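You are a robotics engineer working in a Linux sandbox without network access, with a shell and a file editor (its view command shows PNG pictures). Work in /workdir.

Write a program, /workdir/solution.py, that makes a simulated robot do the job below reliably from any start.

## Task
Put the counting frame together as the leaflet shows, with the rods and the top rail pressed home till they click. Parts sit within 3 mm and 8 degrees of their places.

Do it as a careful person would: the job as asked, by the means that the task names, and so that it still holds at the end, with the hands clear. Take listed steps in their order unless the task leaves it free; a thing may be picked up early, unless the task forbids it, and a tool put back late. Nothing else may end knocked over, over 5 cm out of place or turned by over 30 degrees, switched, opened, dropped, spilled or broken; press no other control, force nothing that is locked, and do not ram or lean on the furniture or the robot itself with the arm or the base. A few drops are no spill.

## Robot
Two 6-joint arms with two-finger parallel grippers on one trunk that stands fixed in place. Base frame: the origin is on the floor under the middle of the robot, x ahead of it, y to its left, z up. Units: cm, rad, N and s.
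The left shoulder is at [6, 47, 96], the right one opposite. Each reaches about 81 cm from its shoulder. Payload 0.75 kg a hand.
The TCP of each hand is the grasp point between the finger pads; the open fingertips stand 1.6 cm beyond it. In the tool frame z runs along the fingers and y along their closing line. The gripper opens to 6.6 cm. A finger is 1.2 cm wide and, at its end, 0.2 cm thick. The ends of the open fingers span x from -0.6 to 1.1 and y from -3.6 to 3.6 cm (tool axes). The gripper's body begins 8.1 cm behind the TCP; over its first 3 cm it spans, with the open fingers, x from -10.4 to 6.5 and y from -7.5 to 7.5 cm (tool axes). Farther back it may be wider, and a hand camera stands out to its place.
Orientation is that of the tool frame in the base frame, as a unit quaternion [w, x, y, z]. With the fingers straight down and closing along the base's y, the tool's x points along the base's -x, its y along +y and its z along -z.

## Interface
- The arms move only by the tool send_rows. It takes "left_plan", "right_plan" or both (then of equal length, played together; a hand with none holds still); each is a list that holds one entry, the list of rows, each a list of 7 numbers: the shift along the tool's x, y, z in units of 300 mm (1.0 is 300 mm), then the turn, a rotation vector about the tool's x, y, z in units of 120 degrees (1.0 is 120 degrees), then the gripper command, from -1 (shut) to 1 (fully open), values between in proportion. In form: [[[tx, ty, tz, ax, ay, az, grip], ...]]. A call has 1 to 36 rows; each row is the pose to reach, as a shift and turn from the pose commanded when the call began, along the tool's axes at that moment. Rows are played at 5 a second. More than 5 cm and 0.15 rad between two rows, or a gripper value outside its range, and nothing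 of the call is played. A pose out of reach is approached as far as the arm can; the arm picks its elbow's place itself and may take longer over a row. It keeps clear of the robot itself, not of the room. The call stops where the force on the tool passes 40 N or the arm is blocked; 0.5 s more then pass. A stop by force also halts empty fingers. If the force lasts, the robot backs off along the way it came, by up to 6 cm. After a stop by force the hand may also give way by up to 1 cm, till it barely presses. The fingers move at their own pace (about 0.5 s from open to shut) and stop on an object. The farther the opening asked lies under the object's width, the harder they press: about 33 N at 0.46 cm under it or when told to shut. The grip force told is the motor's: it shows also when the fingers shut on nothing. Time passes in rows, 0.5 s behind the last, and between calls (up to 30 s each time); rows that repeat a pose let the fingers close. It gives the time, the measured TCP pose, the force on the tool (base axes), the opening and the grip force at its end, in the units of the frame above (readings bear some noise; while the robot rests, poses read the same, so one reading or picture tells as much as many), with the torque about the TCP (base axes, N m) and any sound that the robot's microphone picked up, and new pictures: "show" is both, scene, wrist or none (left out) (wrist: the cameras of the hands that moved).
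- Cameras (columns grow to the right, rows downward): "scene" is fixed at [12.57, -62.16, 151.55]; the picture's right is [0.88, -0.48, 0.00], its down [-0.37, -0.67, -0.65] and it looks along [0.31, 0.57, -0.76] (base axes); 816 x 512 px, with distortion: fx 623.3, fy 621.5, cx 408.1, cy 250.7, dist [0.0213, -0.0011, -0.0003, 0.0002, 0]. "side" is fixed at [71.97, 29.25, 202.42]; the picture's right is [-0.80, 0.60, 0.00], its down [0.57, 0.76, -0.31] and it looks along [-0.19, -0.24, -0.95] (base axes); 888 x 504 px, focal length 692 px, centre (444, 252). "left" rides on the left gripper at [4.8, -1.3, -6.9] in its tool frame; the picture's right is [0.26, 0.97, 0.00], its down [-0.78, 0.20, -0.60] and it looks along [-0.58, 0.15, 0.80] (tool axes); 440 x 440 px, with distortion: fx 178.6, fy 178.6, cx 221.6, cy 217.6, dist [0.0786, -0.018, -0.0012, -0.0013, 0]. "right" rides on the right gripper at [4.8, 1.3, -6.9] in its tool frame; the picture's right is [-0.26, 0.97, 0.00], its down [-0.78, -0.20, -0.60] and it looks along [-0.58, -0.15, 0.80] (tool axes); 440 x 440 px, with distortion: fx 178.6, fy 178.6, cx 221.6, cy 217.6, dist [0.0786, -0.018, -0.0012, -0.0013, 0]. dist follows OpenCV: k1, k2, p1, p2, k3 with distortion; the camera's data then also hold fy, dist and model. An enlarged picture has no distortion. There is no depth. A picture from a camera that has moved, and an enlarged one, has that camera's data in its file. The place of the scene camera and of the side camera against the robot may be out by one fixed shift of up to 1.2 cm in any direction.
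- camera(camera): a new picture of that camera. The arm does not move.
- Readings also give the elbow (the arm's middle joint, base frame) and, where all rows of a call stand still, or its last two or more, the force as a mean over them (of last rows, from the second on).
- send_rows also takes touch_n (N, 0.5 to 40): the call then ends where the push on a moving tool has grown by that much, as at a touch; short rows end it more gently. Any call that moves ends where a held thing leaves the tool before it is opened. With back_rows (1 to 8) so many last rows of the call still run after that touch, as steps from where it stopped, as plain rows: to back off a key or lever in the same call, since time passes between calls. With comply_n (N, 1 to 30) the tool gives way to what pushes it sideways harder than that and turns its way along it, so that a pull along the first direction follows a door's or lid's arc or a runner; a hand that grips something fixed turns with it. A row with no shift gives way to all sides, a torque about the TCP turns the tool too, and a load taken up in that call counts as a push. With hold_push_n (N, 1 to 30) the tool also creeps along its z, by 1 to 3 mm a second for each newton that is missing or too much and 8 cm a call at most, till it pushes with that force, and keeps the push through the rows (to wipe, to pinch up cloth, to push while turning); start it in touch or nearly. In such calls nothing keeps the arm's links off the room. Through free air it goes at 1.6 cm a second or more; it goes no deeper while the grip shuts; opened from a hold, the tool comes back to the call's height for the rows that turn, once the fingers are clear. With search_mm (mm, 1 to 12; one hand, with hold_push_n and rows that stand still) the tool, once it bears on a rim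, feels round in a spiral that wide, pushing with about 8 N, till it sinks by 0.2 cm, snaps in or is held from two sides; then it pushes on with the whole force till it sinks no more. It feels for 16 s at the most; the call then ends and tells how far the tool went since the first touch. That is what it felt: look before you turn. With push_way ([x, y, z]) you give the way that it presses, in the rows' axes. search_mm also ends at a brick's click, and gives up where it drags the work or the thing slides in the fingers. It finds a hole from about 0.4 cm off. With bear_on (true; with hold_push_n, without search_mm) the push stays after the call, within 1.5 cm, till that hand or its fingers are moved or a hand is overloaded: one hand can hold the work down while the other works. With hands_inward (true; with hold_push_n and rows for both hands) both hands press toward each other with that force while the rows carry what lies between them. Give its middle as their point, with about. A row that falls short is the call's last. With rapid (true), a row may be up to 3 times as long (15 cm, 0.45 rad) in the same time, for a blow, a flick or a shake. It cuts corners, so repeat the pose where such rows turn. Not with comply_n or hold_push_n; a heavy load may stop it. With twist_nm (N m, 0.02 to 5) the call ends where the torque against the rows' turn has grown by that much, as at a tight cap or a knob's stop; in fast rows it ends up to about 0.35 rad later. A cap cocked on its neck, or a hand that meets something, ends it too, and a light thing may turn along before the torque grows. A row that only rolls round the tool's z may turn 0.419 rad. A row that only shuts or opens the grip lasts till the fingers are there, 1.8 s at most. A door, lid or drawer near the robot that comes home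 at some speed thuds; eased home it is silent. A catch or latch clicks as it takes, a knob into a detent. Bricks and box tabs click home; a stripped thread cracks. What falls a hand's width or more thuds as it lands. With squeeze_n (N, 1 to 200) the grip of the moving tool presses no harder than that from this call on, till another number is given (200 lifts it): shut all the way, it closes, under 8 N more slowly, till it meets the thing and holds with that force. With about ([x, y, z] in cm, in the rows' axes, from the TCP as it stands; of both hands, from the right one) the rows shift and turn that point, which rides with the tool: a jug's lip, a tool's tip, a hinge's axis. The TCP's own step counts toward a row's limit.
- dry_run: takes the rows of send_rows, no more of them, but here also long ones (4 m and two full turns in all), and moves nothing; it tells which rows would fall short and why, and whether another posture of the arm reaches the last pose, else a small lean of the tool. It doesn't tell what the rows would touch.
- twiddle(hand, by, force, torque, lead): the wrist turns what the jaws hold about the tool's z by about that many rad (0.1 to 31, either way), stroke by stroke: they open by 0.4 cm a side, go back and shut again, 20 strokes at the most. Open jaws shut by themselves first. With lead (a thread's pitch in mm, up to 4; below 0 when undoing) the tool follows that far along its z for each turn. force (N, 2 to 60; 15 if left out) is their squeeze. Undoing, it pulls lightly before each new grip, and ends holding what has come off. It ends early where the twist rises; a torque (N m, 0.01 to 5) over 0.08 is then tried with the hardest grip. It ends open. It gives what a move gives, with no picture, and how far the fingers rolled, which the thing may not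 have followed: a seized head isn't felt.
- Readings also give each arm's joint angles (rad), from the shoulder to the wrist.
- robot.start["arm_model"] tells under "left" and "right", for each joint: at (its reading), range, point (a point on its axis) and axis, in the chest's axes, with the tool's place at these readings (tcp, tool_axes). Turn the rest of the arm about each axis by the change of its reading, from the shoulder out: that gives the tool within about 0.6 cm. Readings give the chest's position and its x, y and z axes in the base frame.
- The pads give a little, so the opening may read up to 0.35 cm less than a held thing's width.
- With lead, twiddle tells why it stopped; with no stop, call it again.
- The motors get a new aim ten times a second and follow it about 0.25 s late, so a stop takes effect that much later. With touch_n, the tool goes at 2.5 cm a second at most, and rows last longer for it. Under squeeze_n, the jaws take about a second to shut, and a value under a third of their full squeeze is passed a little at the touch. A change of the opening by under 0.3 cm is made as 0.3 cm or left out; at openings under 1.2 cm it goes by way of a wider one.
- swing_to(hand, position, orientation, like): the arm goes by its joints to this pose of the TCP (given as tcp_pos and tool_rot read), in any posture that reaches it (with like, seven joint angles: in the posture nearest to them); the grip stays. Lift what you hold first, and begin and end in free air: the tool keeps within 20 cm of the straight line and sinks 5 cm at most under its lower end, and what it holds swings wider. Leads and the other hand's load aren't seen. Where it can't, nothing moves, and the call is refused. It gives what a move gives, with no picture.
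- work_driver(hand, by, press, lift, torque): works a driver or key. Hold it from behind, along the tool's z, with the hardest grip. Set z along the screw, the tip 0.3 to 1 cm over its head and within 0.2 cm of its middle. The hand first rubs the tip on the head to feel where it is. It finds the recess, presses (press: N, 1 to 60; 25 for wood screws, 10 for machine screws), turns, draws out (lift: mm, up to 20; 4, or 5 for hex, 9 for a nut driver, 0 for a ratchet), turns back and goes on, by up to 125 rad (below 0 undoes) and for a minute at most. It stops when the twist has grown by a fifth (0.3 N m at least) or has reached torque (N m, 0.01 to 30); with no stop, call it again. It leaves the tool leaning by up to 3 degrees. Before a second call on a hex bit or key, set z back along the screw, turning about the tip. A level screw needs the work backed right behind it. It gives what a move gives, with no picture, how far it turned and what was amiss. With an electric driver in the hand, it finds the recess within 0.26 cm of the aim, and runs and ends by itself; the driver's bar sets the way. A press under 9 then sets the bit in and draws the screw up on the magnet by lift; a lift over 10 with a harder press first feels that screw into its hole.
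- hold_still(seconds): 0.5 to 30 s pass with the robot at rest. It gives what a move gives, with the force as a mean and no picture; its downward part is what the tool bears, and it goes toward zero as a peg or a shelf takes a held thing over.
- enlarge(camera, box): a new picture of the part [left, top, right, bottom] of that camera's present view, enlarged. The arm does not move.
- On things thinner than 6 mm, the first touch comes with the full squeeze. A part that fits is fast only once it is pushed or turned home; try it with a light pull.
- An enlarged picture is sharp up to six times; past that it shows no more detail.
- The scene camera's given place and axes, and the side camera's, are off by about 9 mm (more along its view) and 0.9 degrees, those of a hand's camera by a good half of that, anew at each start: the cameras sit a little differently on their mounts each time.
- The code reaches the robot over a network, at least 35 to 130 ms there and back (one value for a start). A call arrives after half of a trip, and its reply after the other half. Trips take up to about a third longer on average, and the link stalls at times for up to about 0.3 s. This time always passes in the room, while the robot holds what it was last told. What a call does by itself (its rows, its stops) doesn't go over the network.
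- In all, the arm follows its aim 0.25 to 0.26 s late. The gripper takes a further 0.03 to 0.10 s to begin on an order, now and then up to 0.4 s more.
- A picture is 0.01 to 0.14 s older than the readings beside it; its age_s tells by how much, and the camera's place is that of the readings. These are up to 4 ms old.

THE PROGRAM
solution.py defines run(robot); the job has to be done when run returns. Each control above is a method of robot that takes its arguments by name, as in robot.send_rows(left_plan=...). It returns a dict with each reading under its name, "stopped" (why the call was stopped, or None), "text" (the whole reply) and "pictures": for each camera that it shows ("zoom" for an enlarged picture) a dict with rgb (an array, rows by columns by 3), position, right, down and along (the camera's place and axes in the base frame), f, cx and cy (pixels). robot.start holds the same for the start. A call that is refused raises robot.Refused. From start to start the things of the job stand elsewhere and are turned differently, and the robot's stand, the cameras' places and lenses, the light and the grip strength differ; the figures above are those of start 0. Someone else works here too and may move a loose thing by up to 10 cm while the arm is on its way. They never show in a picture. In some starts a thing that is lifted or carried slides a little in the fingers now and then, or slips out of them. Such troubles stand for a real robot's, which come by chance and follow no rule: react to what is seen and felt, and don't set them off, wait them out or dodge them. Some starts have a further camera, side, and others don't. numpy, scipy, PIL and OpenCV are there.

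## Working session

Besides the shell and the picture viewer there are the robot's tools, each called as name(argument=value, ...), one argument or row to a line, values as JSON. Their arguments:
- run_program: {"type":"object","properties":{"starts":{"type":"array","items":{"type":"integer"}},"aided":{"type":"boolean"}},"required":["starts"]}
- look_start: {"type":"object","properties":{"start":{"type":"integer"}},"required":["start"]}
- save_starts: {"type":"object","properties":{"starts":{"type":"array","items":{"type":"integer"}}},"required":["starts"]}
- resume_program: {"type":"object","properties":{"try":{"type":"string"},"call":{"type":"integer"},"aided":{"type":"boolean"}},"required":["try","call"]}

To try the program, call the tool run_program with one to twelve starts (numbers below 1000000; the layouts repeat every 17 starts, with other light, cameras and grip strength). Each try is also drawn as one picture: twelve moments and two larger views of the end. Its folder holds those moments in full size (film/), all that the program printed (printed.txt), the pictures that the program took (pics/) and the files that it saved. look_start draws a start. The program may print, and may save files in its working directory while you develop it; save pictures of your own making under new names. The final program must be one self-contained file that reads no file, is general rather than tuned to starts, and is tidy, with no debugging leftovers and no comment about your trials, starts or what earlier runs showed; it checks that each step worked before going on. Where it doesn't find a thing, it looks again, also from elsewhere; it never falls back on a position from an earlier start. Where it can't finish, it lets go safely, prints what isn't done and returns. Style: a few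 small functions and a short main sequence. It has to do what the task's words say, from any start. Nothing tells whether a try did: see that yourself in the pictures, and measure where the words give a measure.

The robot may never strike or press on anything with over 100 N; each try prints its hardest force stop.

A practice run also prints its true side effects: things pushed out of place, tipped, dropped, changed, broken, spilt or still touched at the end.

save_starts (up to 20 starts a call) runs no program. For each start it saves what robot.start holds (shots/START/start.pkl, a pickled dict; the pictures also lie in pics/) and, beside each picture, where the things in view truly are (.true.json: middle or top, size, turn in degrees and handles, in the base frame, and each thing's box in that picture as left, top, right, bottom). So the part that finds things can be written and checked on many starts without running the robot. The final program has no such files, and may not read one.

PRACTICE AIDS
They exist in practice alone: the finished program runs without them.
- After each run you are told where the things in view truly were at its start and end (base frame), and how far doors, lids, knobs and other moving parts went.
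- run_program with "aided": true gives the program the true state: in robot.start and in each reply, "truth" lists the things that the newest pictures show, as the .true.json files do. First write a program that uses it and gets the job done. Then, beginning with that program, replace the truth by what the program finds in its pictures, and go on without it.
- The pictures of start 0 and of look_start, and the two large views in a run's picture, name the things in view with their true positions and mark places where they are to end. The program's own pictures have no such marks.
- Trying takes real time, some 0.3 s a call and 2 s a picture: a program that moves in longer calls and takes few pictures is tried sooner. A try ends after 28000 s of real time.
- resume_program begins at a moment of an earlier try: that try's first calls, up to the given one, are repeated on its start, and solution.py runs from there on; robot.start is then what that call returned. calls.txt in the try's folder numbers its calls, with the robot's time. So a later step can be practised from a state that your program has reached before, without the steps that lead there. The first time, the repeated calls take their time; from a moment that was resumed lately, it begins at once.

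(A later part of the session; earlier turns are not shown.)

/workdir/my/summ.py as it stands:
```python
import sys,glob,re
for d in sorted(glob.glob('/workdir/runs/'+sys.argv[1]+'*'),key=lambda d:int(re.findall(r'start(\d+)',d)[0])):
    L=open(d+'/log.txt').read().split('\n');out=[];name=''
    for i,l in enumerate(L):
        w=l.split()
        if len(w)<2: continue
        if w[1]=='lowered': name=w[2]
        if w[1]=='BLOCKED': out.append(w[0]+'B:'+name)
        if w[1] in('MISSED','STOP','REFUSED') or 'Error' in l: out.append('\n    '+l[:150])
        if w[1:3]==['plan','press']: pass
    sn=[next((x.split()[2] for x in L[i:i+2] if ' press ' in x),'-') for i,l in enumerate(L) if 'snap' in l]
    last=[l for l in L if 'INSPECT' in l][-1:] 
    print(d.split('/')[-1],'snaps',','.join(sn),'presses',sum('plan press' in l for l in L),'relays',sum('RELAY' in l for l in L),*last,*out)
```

run_program(
  starts=[0,1,8,11,12,13,14,15,16],
  aided=true,
)

```text
start 0: the program ran to its end; ended at 1274 s after 807 calls; force stops 0; side effects: none; picture: runs/020_start0/film.png
truly, at the start (base frame, cm): counting frame stand middle [57.3, -9.2, 81.6], turned -93.0 degrees; yellow counting bead middle [44.4, 18.6, 73.9], turned -119.0 degrees; yellow counting bead middle [45.3, -37.6, 73.9], turned 52.0 degrees; yellow counting bead middle [67.2, 17.1, 73.9], turned -35.0 degrees; yellow counting bead middle [48.3, 10.8, 73.9], turned 10.0 degrees; red counting bead middle [37.8, 17.2, 73.9], turned -117.0 degrees; yellow counting bead middle [37.3, -36.8, 73.9], turned 148.0 degrees; yellow counting bead middle [50.9, 20.0, 73.9], turned 98.0 degrees; yellow counting bead middle [35.1, 1.2, 73.9], turned -91.0 degrees; green counting bead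 middle [47.7, -19.9, 73.9], turned -71.0 degrees; red counting bead middle [46.4, -30.2, 73.9], turned 177.0 degrees; yellow counting bead middle [34.2, -10.0, 73.9], turned 30.0 degrees; yellow counting bead middle [41.2, 7.5, 73.9], turned 64.0 degrees; yellow counting bead middle [56.1, -24.1, 73.9], turned 21.0 degrees; yellow counting bead middle [39.2, -25.3, 73.9], turned 156.0 degrees; red counting bead middle [58.4, 11.2, 73.9], turned 111.0 degrees
truly, at the end (base frame, cm): counting frame stand middle [56.7, -9.3, 81.6], turned -90.0 degrees; yellow counting bead middle [56.7, -9.3, 80.1], turned 138.0 degrees; yellow counting bead middle [56.7, -13.5, 76.3], turned 165.0 degrees; yellow counting bead middle [56.6, -13.5, 82.0], turned -85.0 degrees; yellow counting bead middle [56.6, -5.1, 82.0], turned -10.0 degrees; red counting bead middle [56.6, -9.3, 86.7], turned -123.0 degrees; yellow counting bead middle [56.6, -5.0, 76.3], turned 167.0 degrees; yellow counting bead middle [56.6, -13.5, 80.1], turned 96.0 degrees; yellow counting bead middle [56.6, -9.3, 78.2], turned -71.0 degrees; green counting bead middle [56.6, -9.3, 82.0], turned -65.0 degrees; red counting bead middle [56.6, -5.1, 86.7], turned -133.0 degrees; yellow counting bead middle [56.6, -5.0, 78.2], turned 61.0 degrees; yellow counting bead middle [56.6, -13.5, 78.2], turned 32.0 degrees; yellow counting bead middle [56.6, -5.1, 80.1], turned -16.0 degrees; yellow counting bead middle [56.6, -9.3, 76.3], turned 159.0 degrees; red counting bead middle [56.7, -13.5, 86.7], turned 162.0 degrees
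Trying again: the beam isn't between the fingers

start 1: the program ran to its end; ended at 1085 s after 719 calls; force stops 0; side effects: none; picture: runs/020_start1/film.png
truly, at the start (base frame, cm): counting frame stand middle [49.4, -5.9, 81.6], turned -86.0 degrees; yellow counting bead middle [37.1, 25.4, 73.9], turned 15.0 degrees; yellow counting bead middle [33.0, -25.3, 73.9], turned 111.0 degrees; yellow counting bead middle [64.3, 19.4, 73.9], turned 50.0 degrees; yellow counting bead middle [29.6, 10.2, 73.9], turned -60.0 degrees; red counting bead middle [39.7, 16.7, 73.9], turned -24.0 degrees; yellow counting bead middle [32.6, -18.4, 73.9], turned -11.0 degrees; yellow counting bead middle [29.5, 19.8, 73.9], turned 155.0 degrees; yellow counting bead middle [38.6, 10.2, 73.9], turned -6.0 degrees; green counting bead middle [37.3, -31.6, 73.9], turned 174.0 degrees; red counting bead middle [29.3, -32.2, 73.9], turned 132.0 degrees; yellow counting bead middle [50.4, 27.1, 73.9], turned -31.0 degrees; yellow counting bead middle [57.6, 19.4, 73.9], turned -169.0 degrees; yellow counting bead middle [50.1, -36.8, 73.9], turned 9.0 degrees; yellow counting bead middle [43.4, -20.7, 73.9], turned 15.0 degrees; red counting bead middle [51.1, 11.6, 73.9], turned 0.0 degrees
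truly, at the end (base frame, cm): counting frame stand middle [49.4, -5.8, 81.6], turned -85.0 degrees; yellow counting bead middle [49.4, -5.7, 80.1], turned 2.0 degrees; yellow counting bead middle [49.0, -1.6, 76.3], turned 141.0 degrees; yellow counting bead middle [49.7, -9.9, 82.0], turned 24.0 degrees; yellow counting bead middle [49.0, -1.6, 78.2], turned -98.0 degrees; red counting bead middle [49.0, -1.6, 86.7], turned -80.0 degrees; yellow counting bead middle [49.4, -5.8, 76.3], turned -23.0 degrees; yellow counting bead middle [49.1, -1.6, 80.1], turned 153.0 degrees; yellow counting bead middle [49.4, -5.7, 78.2], turned -17.0 degrees; green counting bead middle [49.4, -5.7, 82.0], turned -134.0 degrees; red counting bead middle [49.7, -10.0, 86.7], turned 99.0 degrees; yellow counting bead middle [49.7, -9.9, 80.1], turned -73.0 degrees; yellow counting bead middle [49.0, -1.6, 82.0], turned 176.0 degrees; yellow counting bead middle [49.7, -9.9, 78.2], turned 135.0 degrees; yellow counting bead middle [49.7, -9.9, 76.3], turned 9.0 degrees; red counting bead middle [49.4, -5.7, 86.7], turned -34.0 degrees
Trying again: the left arm stopped: stopped in row 6 (left hand): the held thing left the tool; the commanded pose is now the measured one

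start 8: the program ran to its end; ended at 1152 s after 747 calls; force stops 0; side effects: none; picture: runs/020_start8/film.png
truly, at the start (base frame, cm): counting frame stand middle [45.1, -3.0, 81.6], turned -91.0 degrees; yellow counting bead middle [47.0, 13.1, 73.9], turned -12.0 degrees; yellow counting bead middle [31.4, -13.4, 73.9], turned 69.0 degrees; yellow counting bead middle [37.5, 18.1, 73.9], turned -174.0 degrees; yellow counting bead middle [56.5, 24.0, 73.9], turned 78.0 degrees; red counting bead middle [36.9, 25.3, 73.9], turned -153.0 degrees; yellow counting bead middle [38.1, -26.9, 73.9], turned 56.0 degrees; yellow counting bead middle [23.0, 10.4, 73.9], turned -11.0 degrees; yellow counting bead middle [30.2, 18.1, 73.9], turned 124.0 degrees; green counting bead middle [29.1, -26.8, 73.9], turned -1.0 degrees; red counting bead middle [22.7, -17.4, 73.9], turned 140.0 degrees; yellow counting bead middle [29.2, 8.7, 73.9], turned 170.0 degrees; yellow counting bead middle [23.6, 19.3, 73.9], turned -74.0 degrees; yellow counting bead middle [44.5, -36.3, 73.9], turned -83.0 degrees; yellow counting bead middle [23.4, -27.8, 73.9], turned 10.0 degrees; red counting bead middle [25.2, 26.4, 73.9], turned -94.0 degrees
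truly, at the end (base frame, cm): counting frame stand middle [45.1, -3.0, 81.6], turned -91.0 degrees; yellow counting bead middle [45.0, -7.2, 80.1], turned -61.0 degrees; yellow counting bead middle [45.1, -7.2, 76.3], turned 69.0 degrees; yellow counting bead middle [45.1, -3.0, 80.1], turned -156.0 degrees; yellow counting bead middle [45.2, 1.2, 82.0], turned 28.0 degrees; red counting bead middle [45.0, -7.2, 86.7], turned -162.0 degrees; yellow counting bead middle [45.3, 1.2, 76.3], turned 96.0 degrees; yellow counting bead middle [45.2, 1.2, 78.2], turned -83.0 degrees; yellow counting bead middle [45.2, 1.2, 80.1], turned 125.0 degrees; green counting bead middle [45.1, -3.0, 82.0], turned -80.0 degrees; red counting bead middle [45.2, 1.2, 86.7], turned 70.0 degrees; yellow counting bead middle [45.2, -3.0, 78.2], turned 163.0 degrees; yellow counting bead middle [45.0, -7.2, 78.2], turned 1.0 degrees; yellow counting bead middle [45.1, -3.0, 76.3], turned 11.0 degrees; yellow counting bead middle [45.0, -7.2, 82.0], turned -44.0 degrees; red counting bead middle [45.1, -3.0, 86.7], turned -38.0 degrees
Trying again: the rail isn't where it was

start 11: the program ran to its end; ended at 1056 s after 664 calls; force stops 0; side effects: none; picture: runs/020_start11/film.png
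truly, at the start (base frame, cm): counting frame stand middle [48.0, -2.1, 81.6], turned -86.0 degrees; yellow counting bead middle [46.8, 23.7, 73.9], turned 99.0 degrees; yellow counting bead middle [30.6, -32.9, 73.9], turned -32.0 degrees; yellow counting bead middle [50.6, 14.2, 73.9], turned -69.0 degrees; yellow counting bead middle [34.4, 15.5, 73.9], turned -158.0 degrees; red counting bead middle [27.6, 12.2, 73.9], turned -105.0 degrees; yellow counting bead middle [38.8, -35.4, 73.9], turned -46.0 degrees; yellow counting bead middle [37.3, 27.0, 73.9], turned -31.0 degrees; yellow counting bead middle [30.7, 5.8, 73.9], turned 12.0 degrees; green counting bead middle [28.0, -24.7, 73.9], turned 28.0 degrees; red counting bead middle [38.9, -28.1, 73.9], turned 73.0 degrees; yellow counting bead middle [42.6, 15.9, 73.9], turned 52.0 degrees; yellow counting bead middle [27.0, 21.2, 73.9], turned 83.0 degrees; yellow counting bead middle [37.5, -17.7, 73.9], turned 136.0 degrees; yellow counting bead middle [49.8, -18.0, 73.9], turned 100.0 degrees; red counting bead middle [64.4, 19.3, 73.9], turned -51.0 degrees
truly, at the end (base frame, cm): counting frame stand middle [47.5, -2.1, 81.6], turned -84.0 degrees; yellow counting bead middle [47.4, -2.2, 80.1], turned 60.0 degrees; yellow counting bead middle [47.0, 2.0, 76.3], turned 13.0 degrees; yellow counting bead middle [47.0, 2.1, 82.0], turned -84.0 degrees; yellow counting bead middle [47.0, 2.0, 80.1], turned 173.0 degrees; red counting bead middle [47.5, -2.2, 86.7], turned -160.0 degrees; yellow counting bead middle [47.4, -2.2, 76.3], turned 34.0 degrees; yellow counting bead middle [48.0, -6.3, 78.2], turned -37.0 degrees; yellow counting bead middle [46.9, 2.0, 78.2], turned -17.0 degrees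; green counting bead middle [47.4, -2.2, 82.0], turned -17.0 degrees; red counting bead middle [47.1, 2.0, 86.7], turned 84.0 degrees; yellow counting bead middle [48.0, -6.4, 80.1], turned 36.0 degrees; yellow counting bead middle [47.4, -2.2, 78.2], turned 125.0 degrees; yellow counting bead middle [48.0, -6.3, 76.3], turned 131.0 degrees; yellow counting bead middle [48.0, -6.3, 82.0], turned 161.0 degrees; red counting bead middle [47.9, -6.3, 86.7], turned -90.0 degrees

start 12: the program ran to its end; ended at 1143 s after 716 calls; force stops 0; side effects: none; picture: runs/020_start12/film.png
truly, at the start (base frame, cm): counting frame stand middle [54.6, -0.8, 81.6], turned -94.0 degrees; yellow counting bead middle [49.5, 14.2, 73.9], turned -165.0 degrees; yellow counting bead middle [48.6, -21.2, 73.9], turned 91.0 degrees; yellow counting bead middle [49.2, 21.5, 73.9], turned -61.0 degrees; yellow counting bead middle [38.5, 13.0, 73.9], turned -39.0 degrees; red counting bead middle [56.2, 23.6, 73.9], turned -143.0 degrees; yellow counting bead middle [40.5, -21.5, 73.9], turned -9.0 degrees; yellow counting bead middle [38.2, 22.6, 73.9], turned -145.0 degrees; yellow counting bead middle [56.3, 13.7, 73.9], turned -118.0 degrees; green counting bead middle [32.5, -14.3, 73.9], turned 51.0 degrees; red counting bead middle [49.5, -30.5, 73.9], turned 176.0 degrees; yellow counting bead middle [38.4, 29.1, 73.9], turned -123.0 degrees; yellow counting bead middle [30.7, 25.2, 73.9], turned 68.0 degrees; yellow counting bead middle [43.3, -30.3, 73.9], turned 111.0 degrees; yellow counting bead middle [31.8, -25.9, 73.9], turned 79.0 degrees; red counting bead middle [44.9, 31.0, 73.9], turned 100.0 degrees
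truly, at the end (base frame, cm): counting frame stand middle [54.6, -0.8, 81.6], turned -94.0 degrees; yellow counting bead middle [54.7, -0.9, 80.1], turned 170.0 degrees; yellow counting bead middle [54.4, -5.1, 82.0], turned 161.0 degrees; yellow counting bead middle [54.7, -0.8, 78.2], turned -66.0 degrees; yellow counting bead middle [54.8, 3.4, 80.1], turned -86.0 degrees; red counting bead middle [54.6, -0.8, 86.7], turned -156.0 degrees; yellow counting bead middle [54.4, -5.1, 80.1], turned 3.0 degrees; yellow counting bead middle [54.9, 3.4, 78.2], turned -155.0 degrees; yellow counting bead middle [54.9, 3.3, 82.0], turned -133.0 degrees; green counting bead middle [54.6, -0.9, 82.0], turned 62.0 degrees; red counting bead middle [54.3, -5.0, 86.7], turned -75.0 degrees; yellow counting bead middle [54.7, -0.9, 76.3], turned -124.0 degrees; yellow counting bead middle [54.9, 3.4, 76.3], turned 50.0 degrees; yellow counting bead middle [54.4, -5.1, 78.2], turned -142.0 degrees; yellow counting bead middle [54.4, -5.0, 76.3], turned 71.0 degrees; red counting bead middle [54.8, 3.3, 86.7], turned 55.0 degrees
Trying again: the bead isn't where it was

start 13: the program ran to its end; ended at 919 s after 564 calls; force stops 0; side effects: none; picture: runs/020_start13/film.png
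truly, at the start (base frame, cm): counting frame stand middle [53.4, -15.1, 81.6], turned -92.0 degrees; yellow counting bead middle [64.5, 12.9, 73.9], turned -67.0 degrees; yellow counting bead middle [33.8, -44.6, 73.9], turned -69.0 degrees; yellow counting bead middle [48.0, 15.8, 73.9], turned 128.0 degrees; yellow counting bead middle [30.7, 9.8, 73.9], turned 126.0 degrees; red counting bead middle [30.6, -7.5, 73.9], turned 97.0 degrees; yellow counting bead middle [41.2, -34.3, 73.9], turned 109.0 degrees; yellow counting bead middle [38.9, 5.2, 73.9], turned 164.0 degrees; yellow counting bead middle [38.9, -0.7, 73.9], turned 5.0 degrees; green counting bead middle [48.1, -33.5, 73.9], turned 11.0 degrees; red counting bead middle [44.3, -44.2, 73.9], turned 93.0 degrees; yellow counting bead middle [48.0, 9.3, 73.9], turned -119.0 degrees; yellow counting bead middle [39.1, 15.7, 73.9], turned 175.0 degrees; yellow counting bead middle [35.4, -34.6, 73.9], turned -88.0 degrees; yellow counting bead middle [31.0, -20.1, 73.9], turned -160.0 degrees; red counting bead middle [57.1, 3.0, 73.9], turned 2.0 degrees
truly, at the end (base frame, cm): counting frame stand middle [53.4, -15.1, 81.6], turned -92.0 degrees; yellow counting bead middle [64.5, 12.9, 73.9], turned -67.0 degrees; yellow counting bead middle [33.8, -44.6, 73.9], turned -69.0 degrees; yellow counting bead middle [48.0, 15.8, 73.9], turned 128.0 degrees; yellow counting bead middle [30.7, 9.8, 73.9], turned 126.0 degrees; red counting bead middle [30.6, -7.5, 73.9], turned 97.0 degrees; yellow counting bead middle [41.2, -34.3, 73.9], turned 109.0 degrees; yellow counting bead middle [38.9, 5.2, 73.9], turned 164.0 degrees; yellow counting bead middle [38.9, -0.7, 73.9], turned 5.0 degrees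; green counting bead middle [48.1, -33.5, 73.9], turned 11.0 degrees; red counting bead middle [44.3, -44.2, 73.9], turned 93.0 degrees; yellow counting bead middle [48.0, 9.3, 73.9], turned -119.0 degrees; yellow counting bead middle [39.1, 15.7, 73.9], turned 175.0 degrees; yellow counting bead middle [35.4, -34.6, 73.9], turned -88.0 degrees; yellow counting bead middle [31.0, -20.1, 73.9], turned -160.0 degrees; red counting bead middle [57.1, 3.0, 73.9], turned 2.0 degrees
Trying again: the rod doesn't go home
Trying again: the rod doesn't go home
Trying again: the rod doesn't go home
Trying again: the rod doesn't go home
Not done: rod, rod, yellow bead, yellow bead, yellow bead, yellow bead, yellow bead, yellow bead, yellow bead, yellow bead, yellow bead, yellow bead, green bead, yellow bead, beam, red bead, red bead, red bead, rail

start 14: the program ran to its end; ended at 919 s after 508 calls; force stops 0; side effects: none; picture: runs/020_start14/film.png
truly, at the start (base frame, cm): counting frame stand middle [43.1, -8.9, 81.6], turned -90.0 degrees; yellow counting bead middle [23.7, 5.9, 73.9], turned -142.0 degrees; yellow counting bead middle [33.7, -31.8, 73.9], turned 49.0 degrees; yellow counting bead middle [54.2, 15.1, 73.9], turned -74.0 degrees; yellow counting bead middle [40.0, 5.8, 73.9], turned 151.0 degrees; red counting bead middle [40.8, 12.0, 73.9], turned -1.0 degrees; yellow counting bead middle [50.4, -41.6, 73.9], turned 0.0 degrees; yellow counting bead middle [21.2, 13.6, 73.9], turned 15.0 degrees; yellow counting bead middle [34.1, 4.5, 73.9], turned 0.0 degrees; green counting bead middle [39.8, -39.0, 73.9], turned -148.0 degrees; red counting bead middle [27.0, -30.2, 73.9], turned -25.0 degrees; yellow counting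 bead middle [46.1, 5.1, 73.9], turned -95.0 degrees; yellow counting bead middle [36.9, 18.8, 73.9], turned 22.0 degrees; yellow counting bead middle [24.9, -37.7, 73.9], turned -75.0 degrees; yellow counting bead middle [34.4, -22.1, 73.9], turned 93.0 degrees; red counting bead middle [47.9, 13.9, 73.9], turned -144.0 degrees
truly, at the end (base frame, cm): counting frame stand middle [43.1, -8.9, 81.6], turned -90.0 degrees; yellow counting bead middle [43.2, -13.1, 76.3], turned 167.0 degrees; yellow counting bead middle [43.1, -4.7, 76.3], turned 115.0 degrees; yellow counting bead middle [43.2, -9.0, 80.1], turned -130.0 degrees; yellow counting bead middle [43.1, -4.7, 80.1], turned 167.0 degrees; red counting bead middle [40.8, 12.0, 73.9], turned -1.0 degrees; yellow counting bead middle [50.4, -41.6, 73.9], turned 0.0 degrees; yellow counting bead middle [43.1, -4.8, 78.2], turned 120.0 degrees; yellow counting bead middle [43.1, -13.1, 78.2], turned -4.0 degrees; green counting bead middle [39.8, -39.0, 73.9], turned -148.0 degrees; red counting bead middle [27.0, -30.2, 73.9], turned -25.0 degrees; yellow counting bead middle [43.1, -13.1, 80.1], turned -98.0 degrees; yellow counting bead middle [43.1, -8.9, 78.2], turned -24.0 degrees; yellow counting bead middle [24.9, -37.7, 73.9], turned -75.0 degrees; yellow counting bead middle [43.2, -8.9, 76.3], turned 122.0 degrees; red counting bead middle [47.9, 13.9, 73.9], turned -144.0 degrees
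Trying again: no bead is in reach
Trying again: no bead is in reach
Trying again: no bead is in reach
Trying again: no bead is in reach
Not done: yellow bead, green bead, yellow bead, beam, red bead, red bead, red bead, rail

start 15: the program ran to its end; ended at 1197 s after 701 calls; force stops 0; side effects: none; picture: runs/020_start15/film.png
truly, at the start (base frame, cm): counting frame stand middle [54.7, -0.3, 81.6], turned -89.0 degrees; yellow counting bead middle [36.2, 12.8, 73.9], turned 112.0 degrees; yellow counting bead middle [48.5, -20.9, 73.9], turned 70.0 degrees; yellow counting bead middle [30.5, 5.2, 73.9], turned 177.0 degrees; yellow counting bead middle [47.9, 25.6, 73.9], turned 113.0 degrees; red counting bead middle [41.6, 24.8, 73.9], turned -10.0 degrees; yellow counting bead middle [47.9, -31.0, 73.9], turned -25.0 degrees; yellow counting bead middle [48.3, 31.5, 73.9], turned 98.0 degrees; yellow counting bead middle [33.5, 19.6, 73.9], turned -35.0 degrees; green counting bead middle [57.0, -30.5, 73.9], turned -148.0 degrees; red counting bead middle [46.3, -14.2, 73.9], turned -174.0 degrees; yellow counting bead middle [35.2, 28.8, 73.9], turned 78.0 degrees; yellow counting bead middle [51.0, 16.8, 73.9], turned 152.0 degrees; yellow counting bead middle [41.7, -29.1, 73.9], turned 82.0 degrees; yellow counting bead middle [42.0, 15.5, 73.9], turned -4.0 degrees; red counting bead middle [54.7, 26.2, 73.9], turned 73.0 degrees
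truly, at the end (base frame, cm): counting frame stand middle [54.7, -0.4, 81.6], turned -90.0 degrees; yellow counting bead middle [54.6, -0.4, 78.2], turned 79.0 degrees; yellow counting bead middle [54.7, -4.5, 80.1], turned 93.0 degrees; yellow counting bead middle [54.7, 3.8, 82.0], turned 135.0 degrees; yellow counting bead middle [54.7, 3.8, 80.1], turned 31.0 degrees; red counting bead middle [54.7, 3.8, 86.7], turned -81.0 degrees; yellow counting bead middle [54.7, -4.5, 78.2], turned 89.0 degrees; yellow counting bead middle [54.6, 3.8, 78.2], turned 93.0 degrees; yellow counting bead middle [54.6, -0.4, 76.3], turned -11.0 degrees; green counting bead middle [54.7, -0.4, 82.0], turned -58.0 degrees; red counting bead middle [54.7, -4.6, 86.7], turned -169.0 degrees; yellow counting bead middle [54.7, 3.8, 76.3], turned 31.0 degrees; yellow counting bead middle [54.7, -4.6, 82.0], turned 78.0 degrees; yellow counting bead middle [54.7, -4.6, 76.3], turned 164.0 degrees; yellow counting bead middle [54.7, -0.4, 80.1], turned 5.0 degrees; red counting bead middle [54.7, -0.4, 86.7], turned 30.0 degrees

start 16: the program ran to its end; ended at 443 s after 237 calls; force stops 0; side effects: none; picture: runs/020_start16/film.png
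truly, at the start (base frame, cm): counting frame stand middle [54.5, -5.4, 81.6], turned -95.0 degrees; yellow counting bead middle [49.1, 25.2, 73.9], turned -133.0 degrees; yellow counting bead middle [40.3, -25.2, 73.9], turned -70.0 degrees; yellow counting bead middle [65.9, 19.5, 73.9], turned -74.0 degrees; yellow counting bead middle [42.2, 24.7, 73.9], turned -122.0 degrees; red counting bead middle [45.4, 15.0, 73.9], turned 89.0 degrees; yellow counting bead middle [47.3, -21.0, 73.9], turned -69.0 degrees; yellow counting bead middle [53.5, 10.7, 73.9], turned 28.0 degrees; yellow counting bead middle [58.2, 21.1, 73.9], turned -109.0 degrees; green counting bead middle [53.8, -35.4, 73.9], turned -169.0 degrees; red counting bead middle [37.6, -16.2, 73.9], turned 107.0 degrees; yellow counting bead middle [36.8, 7.6, 73.9], turned -53.0 degrees; yellow counting bead middle [33.4, 24.1, 73.9], turned -7.0 degrees; yellow counting bead middle [36.8, -33.3, 73.9], turned 104.0 degrees; yellow counting bead middle [34.5, -7.7, 73.9], turned -164.0 degrees; red counting bead middle [44.5, -10.4, 73.9], turned -88.0 degrees
truly, at the end (base frame, cm): counting frame stand middle [53.4, -3.1, 82.3], turned -116.0 degrees; yellow counting bead middle [49.1, 25.2, 73.9], turned -133.0 degrees; yellow counting bead middle [40.3, -25.2, 73.9], turned -70.0 degrees; yellow counting bead middle [65.9, 19.5, 73.9], turned -74.0 degrees; yellow counting bead middle [42.2, 24.7, 73.9], turned -122.0 degrees; red counting bead middle [45.4, 15.0, 73.9], turned 89.0 degrees; yellow counting bead middle [47.3, -21.0, 73.9], turned -69.0 degrees; yellow counting bead middle [53.5, 10.7, 73.9], turned 28.0 degrees; yellow counting bead middle [58.2, 21.1, 73.9], turned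 -109.0 degrees; green counting bead middle [53.8, -35.4, 73.9], turned -169.0 degrees; red counting bead middle [37.6, -16.2, 73.9], turned 107.0 degrees; yellow counting bead middle [36.8, 7.6, 73.9], turned -53.0 degrees; yellow counting bead middle [33.4, 24.1, 73.9], turned -7.0 degrees; yellow counting bead middle [36.8, -33.3, 73.9], turned 104.0 degrees; yellow counting bead middle [34.5, -7.7, 73.9], turned -164.0 degrees; red counting bead middle [42.8, -9.7, 73.9], turned -76.0 degrees
Trying again: the rod isn't in its place
Trying again: the stand isn't where it was
Trying again: the stand can't be found
Trying again: the stand can't be found
Not done: rod, rod, rod, yellow bead, yellow bead, yellow bead, yellow bead, yellow bead, yellow bead, yellow bead, yellow bead, yellow bead, yellow bead, green bead, yellow bead, beam, red bead, red bead, red bead, rail
```

```bash
cd /workdir/my; python summ.py 020
```

```text
020_start0 snaps 8,16,16,20 presses 4 relays 7 [806] INSPECT rail 0.83 [-0.   -0.    0.03  0.   -0.   -0.  ] v214 
    [561] MISSED the beam isn't between the fingers
020_start1 snaps 8,12,12,12 presses 4 relays 0 [718] INSPECT rail 0.9 [-0.01  0.02  0.01 -0.    0.    0.  ] v202 
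    [504] STOP stopped in row 6 (left hand): the held thing left the tool; the commanded pose is now the measured one 
    [504] MISSED the left arm stopped: stopped in row 6 (left hand): the held thing left the tool; the commanded pose is now the measured one [686]B:rail
020_start8 snaps 8,12,12,12 presses 6 relays 2 [746] INSPECT rail 0.86 [-0.01 -0.   -0.04 -0.   -0.    0.  ] v212 
    [665] MISSED the rail isn't where it was
020_start11 snaps 8,16,12,8 presses 4 relays 0 [663] INSPECT rail 0.82 [ 0.02 -0.   -0.   -0.   -0.   -0.  ] v192
020_start12 snaps 4,16,8,8 presses 4 relays 0 [715] INSPECT rail 0.88 [ 0.   -0.01 -0.02 -0.   -0.    0.  ] v197 
    [280] MISSED the bead isn't where it was
020_start13 snaps 12 presses 21 relays 0 [552] INSPECT rod 0.83 [-0.02  0.01  0.31  0.    0.    0.  ] v184 
    [165] MISSED the rod doesn't go home 
    [286] MISSED the rod doesn't go home 
    [424] MISSED the rod doesn't go home 
    [562] MISSED the rod doesn't go home
020_start14 snaps 12,12,8 presses 3 relays 0 [506] INSPECT bead 0.27 [-0.   -0.01  0.15  0.    0.    0.  ] v129 
    [401] MISSED no bead is in reach 
    [436] MISSED no bead is in reach 
    [471] MISSED no bead is in reach 
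    [506] MISSED no bead is in reach
020_start15 snaps 32,16,8,12 presses 4 relays 0 [700] INSPECT rail 0.83 [-0.    0.01 -0.01 -0.    0.    0.  ] v198 [51]B:rod
020_start16 snaps  presses 2 relays 0 [123] INSPECT rod 0.39 [0.08 0.05 0.16 0.   0.   0.  ] v25 
    [88] MISSED the rod isn't in its place [144]B:rod [155]B:rod [165]B:rod 
    [167] MISSED the stand isn't where it was 
    [206] MISSED the stand can't be found 
    [236] MISSED the stand can't be found
```

```bash
cd /workdir; ls; ls runs | tail -20; wc -l my/p*.py
```

```text
my
pics
runs
shots
solution.py
start0
018_start2
018_start3
018_start4
019_start0
019_start1
019_start10
019_start5
019_start6
019_start7
019_start8
019_start9
020_start0
020_start1
020_start11
020_start12
020_start13
020_start14
020_start15
020_start16
020_start8
  182 my/p1_geo.py
  162 my/p2_vision.py
   67 my/p3_arm.py
  157 my/p4_motion.py
  203 my/p5_find.py
  154 my/p6_bench.py
  111 my/p7_plan.py
  218 my/p8_job.py
   94 my/p9_main.py
   11 my/plot.py
   21 my/pnp0.py
 1380 total
```

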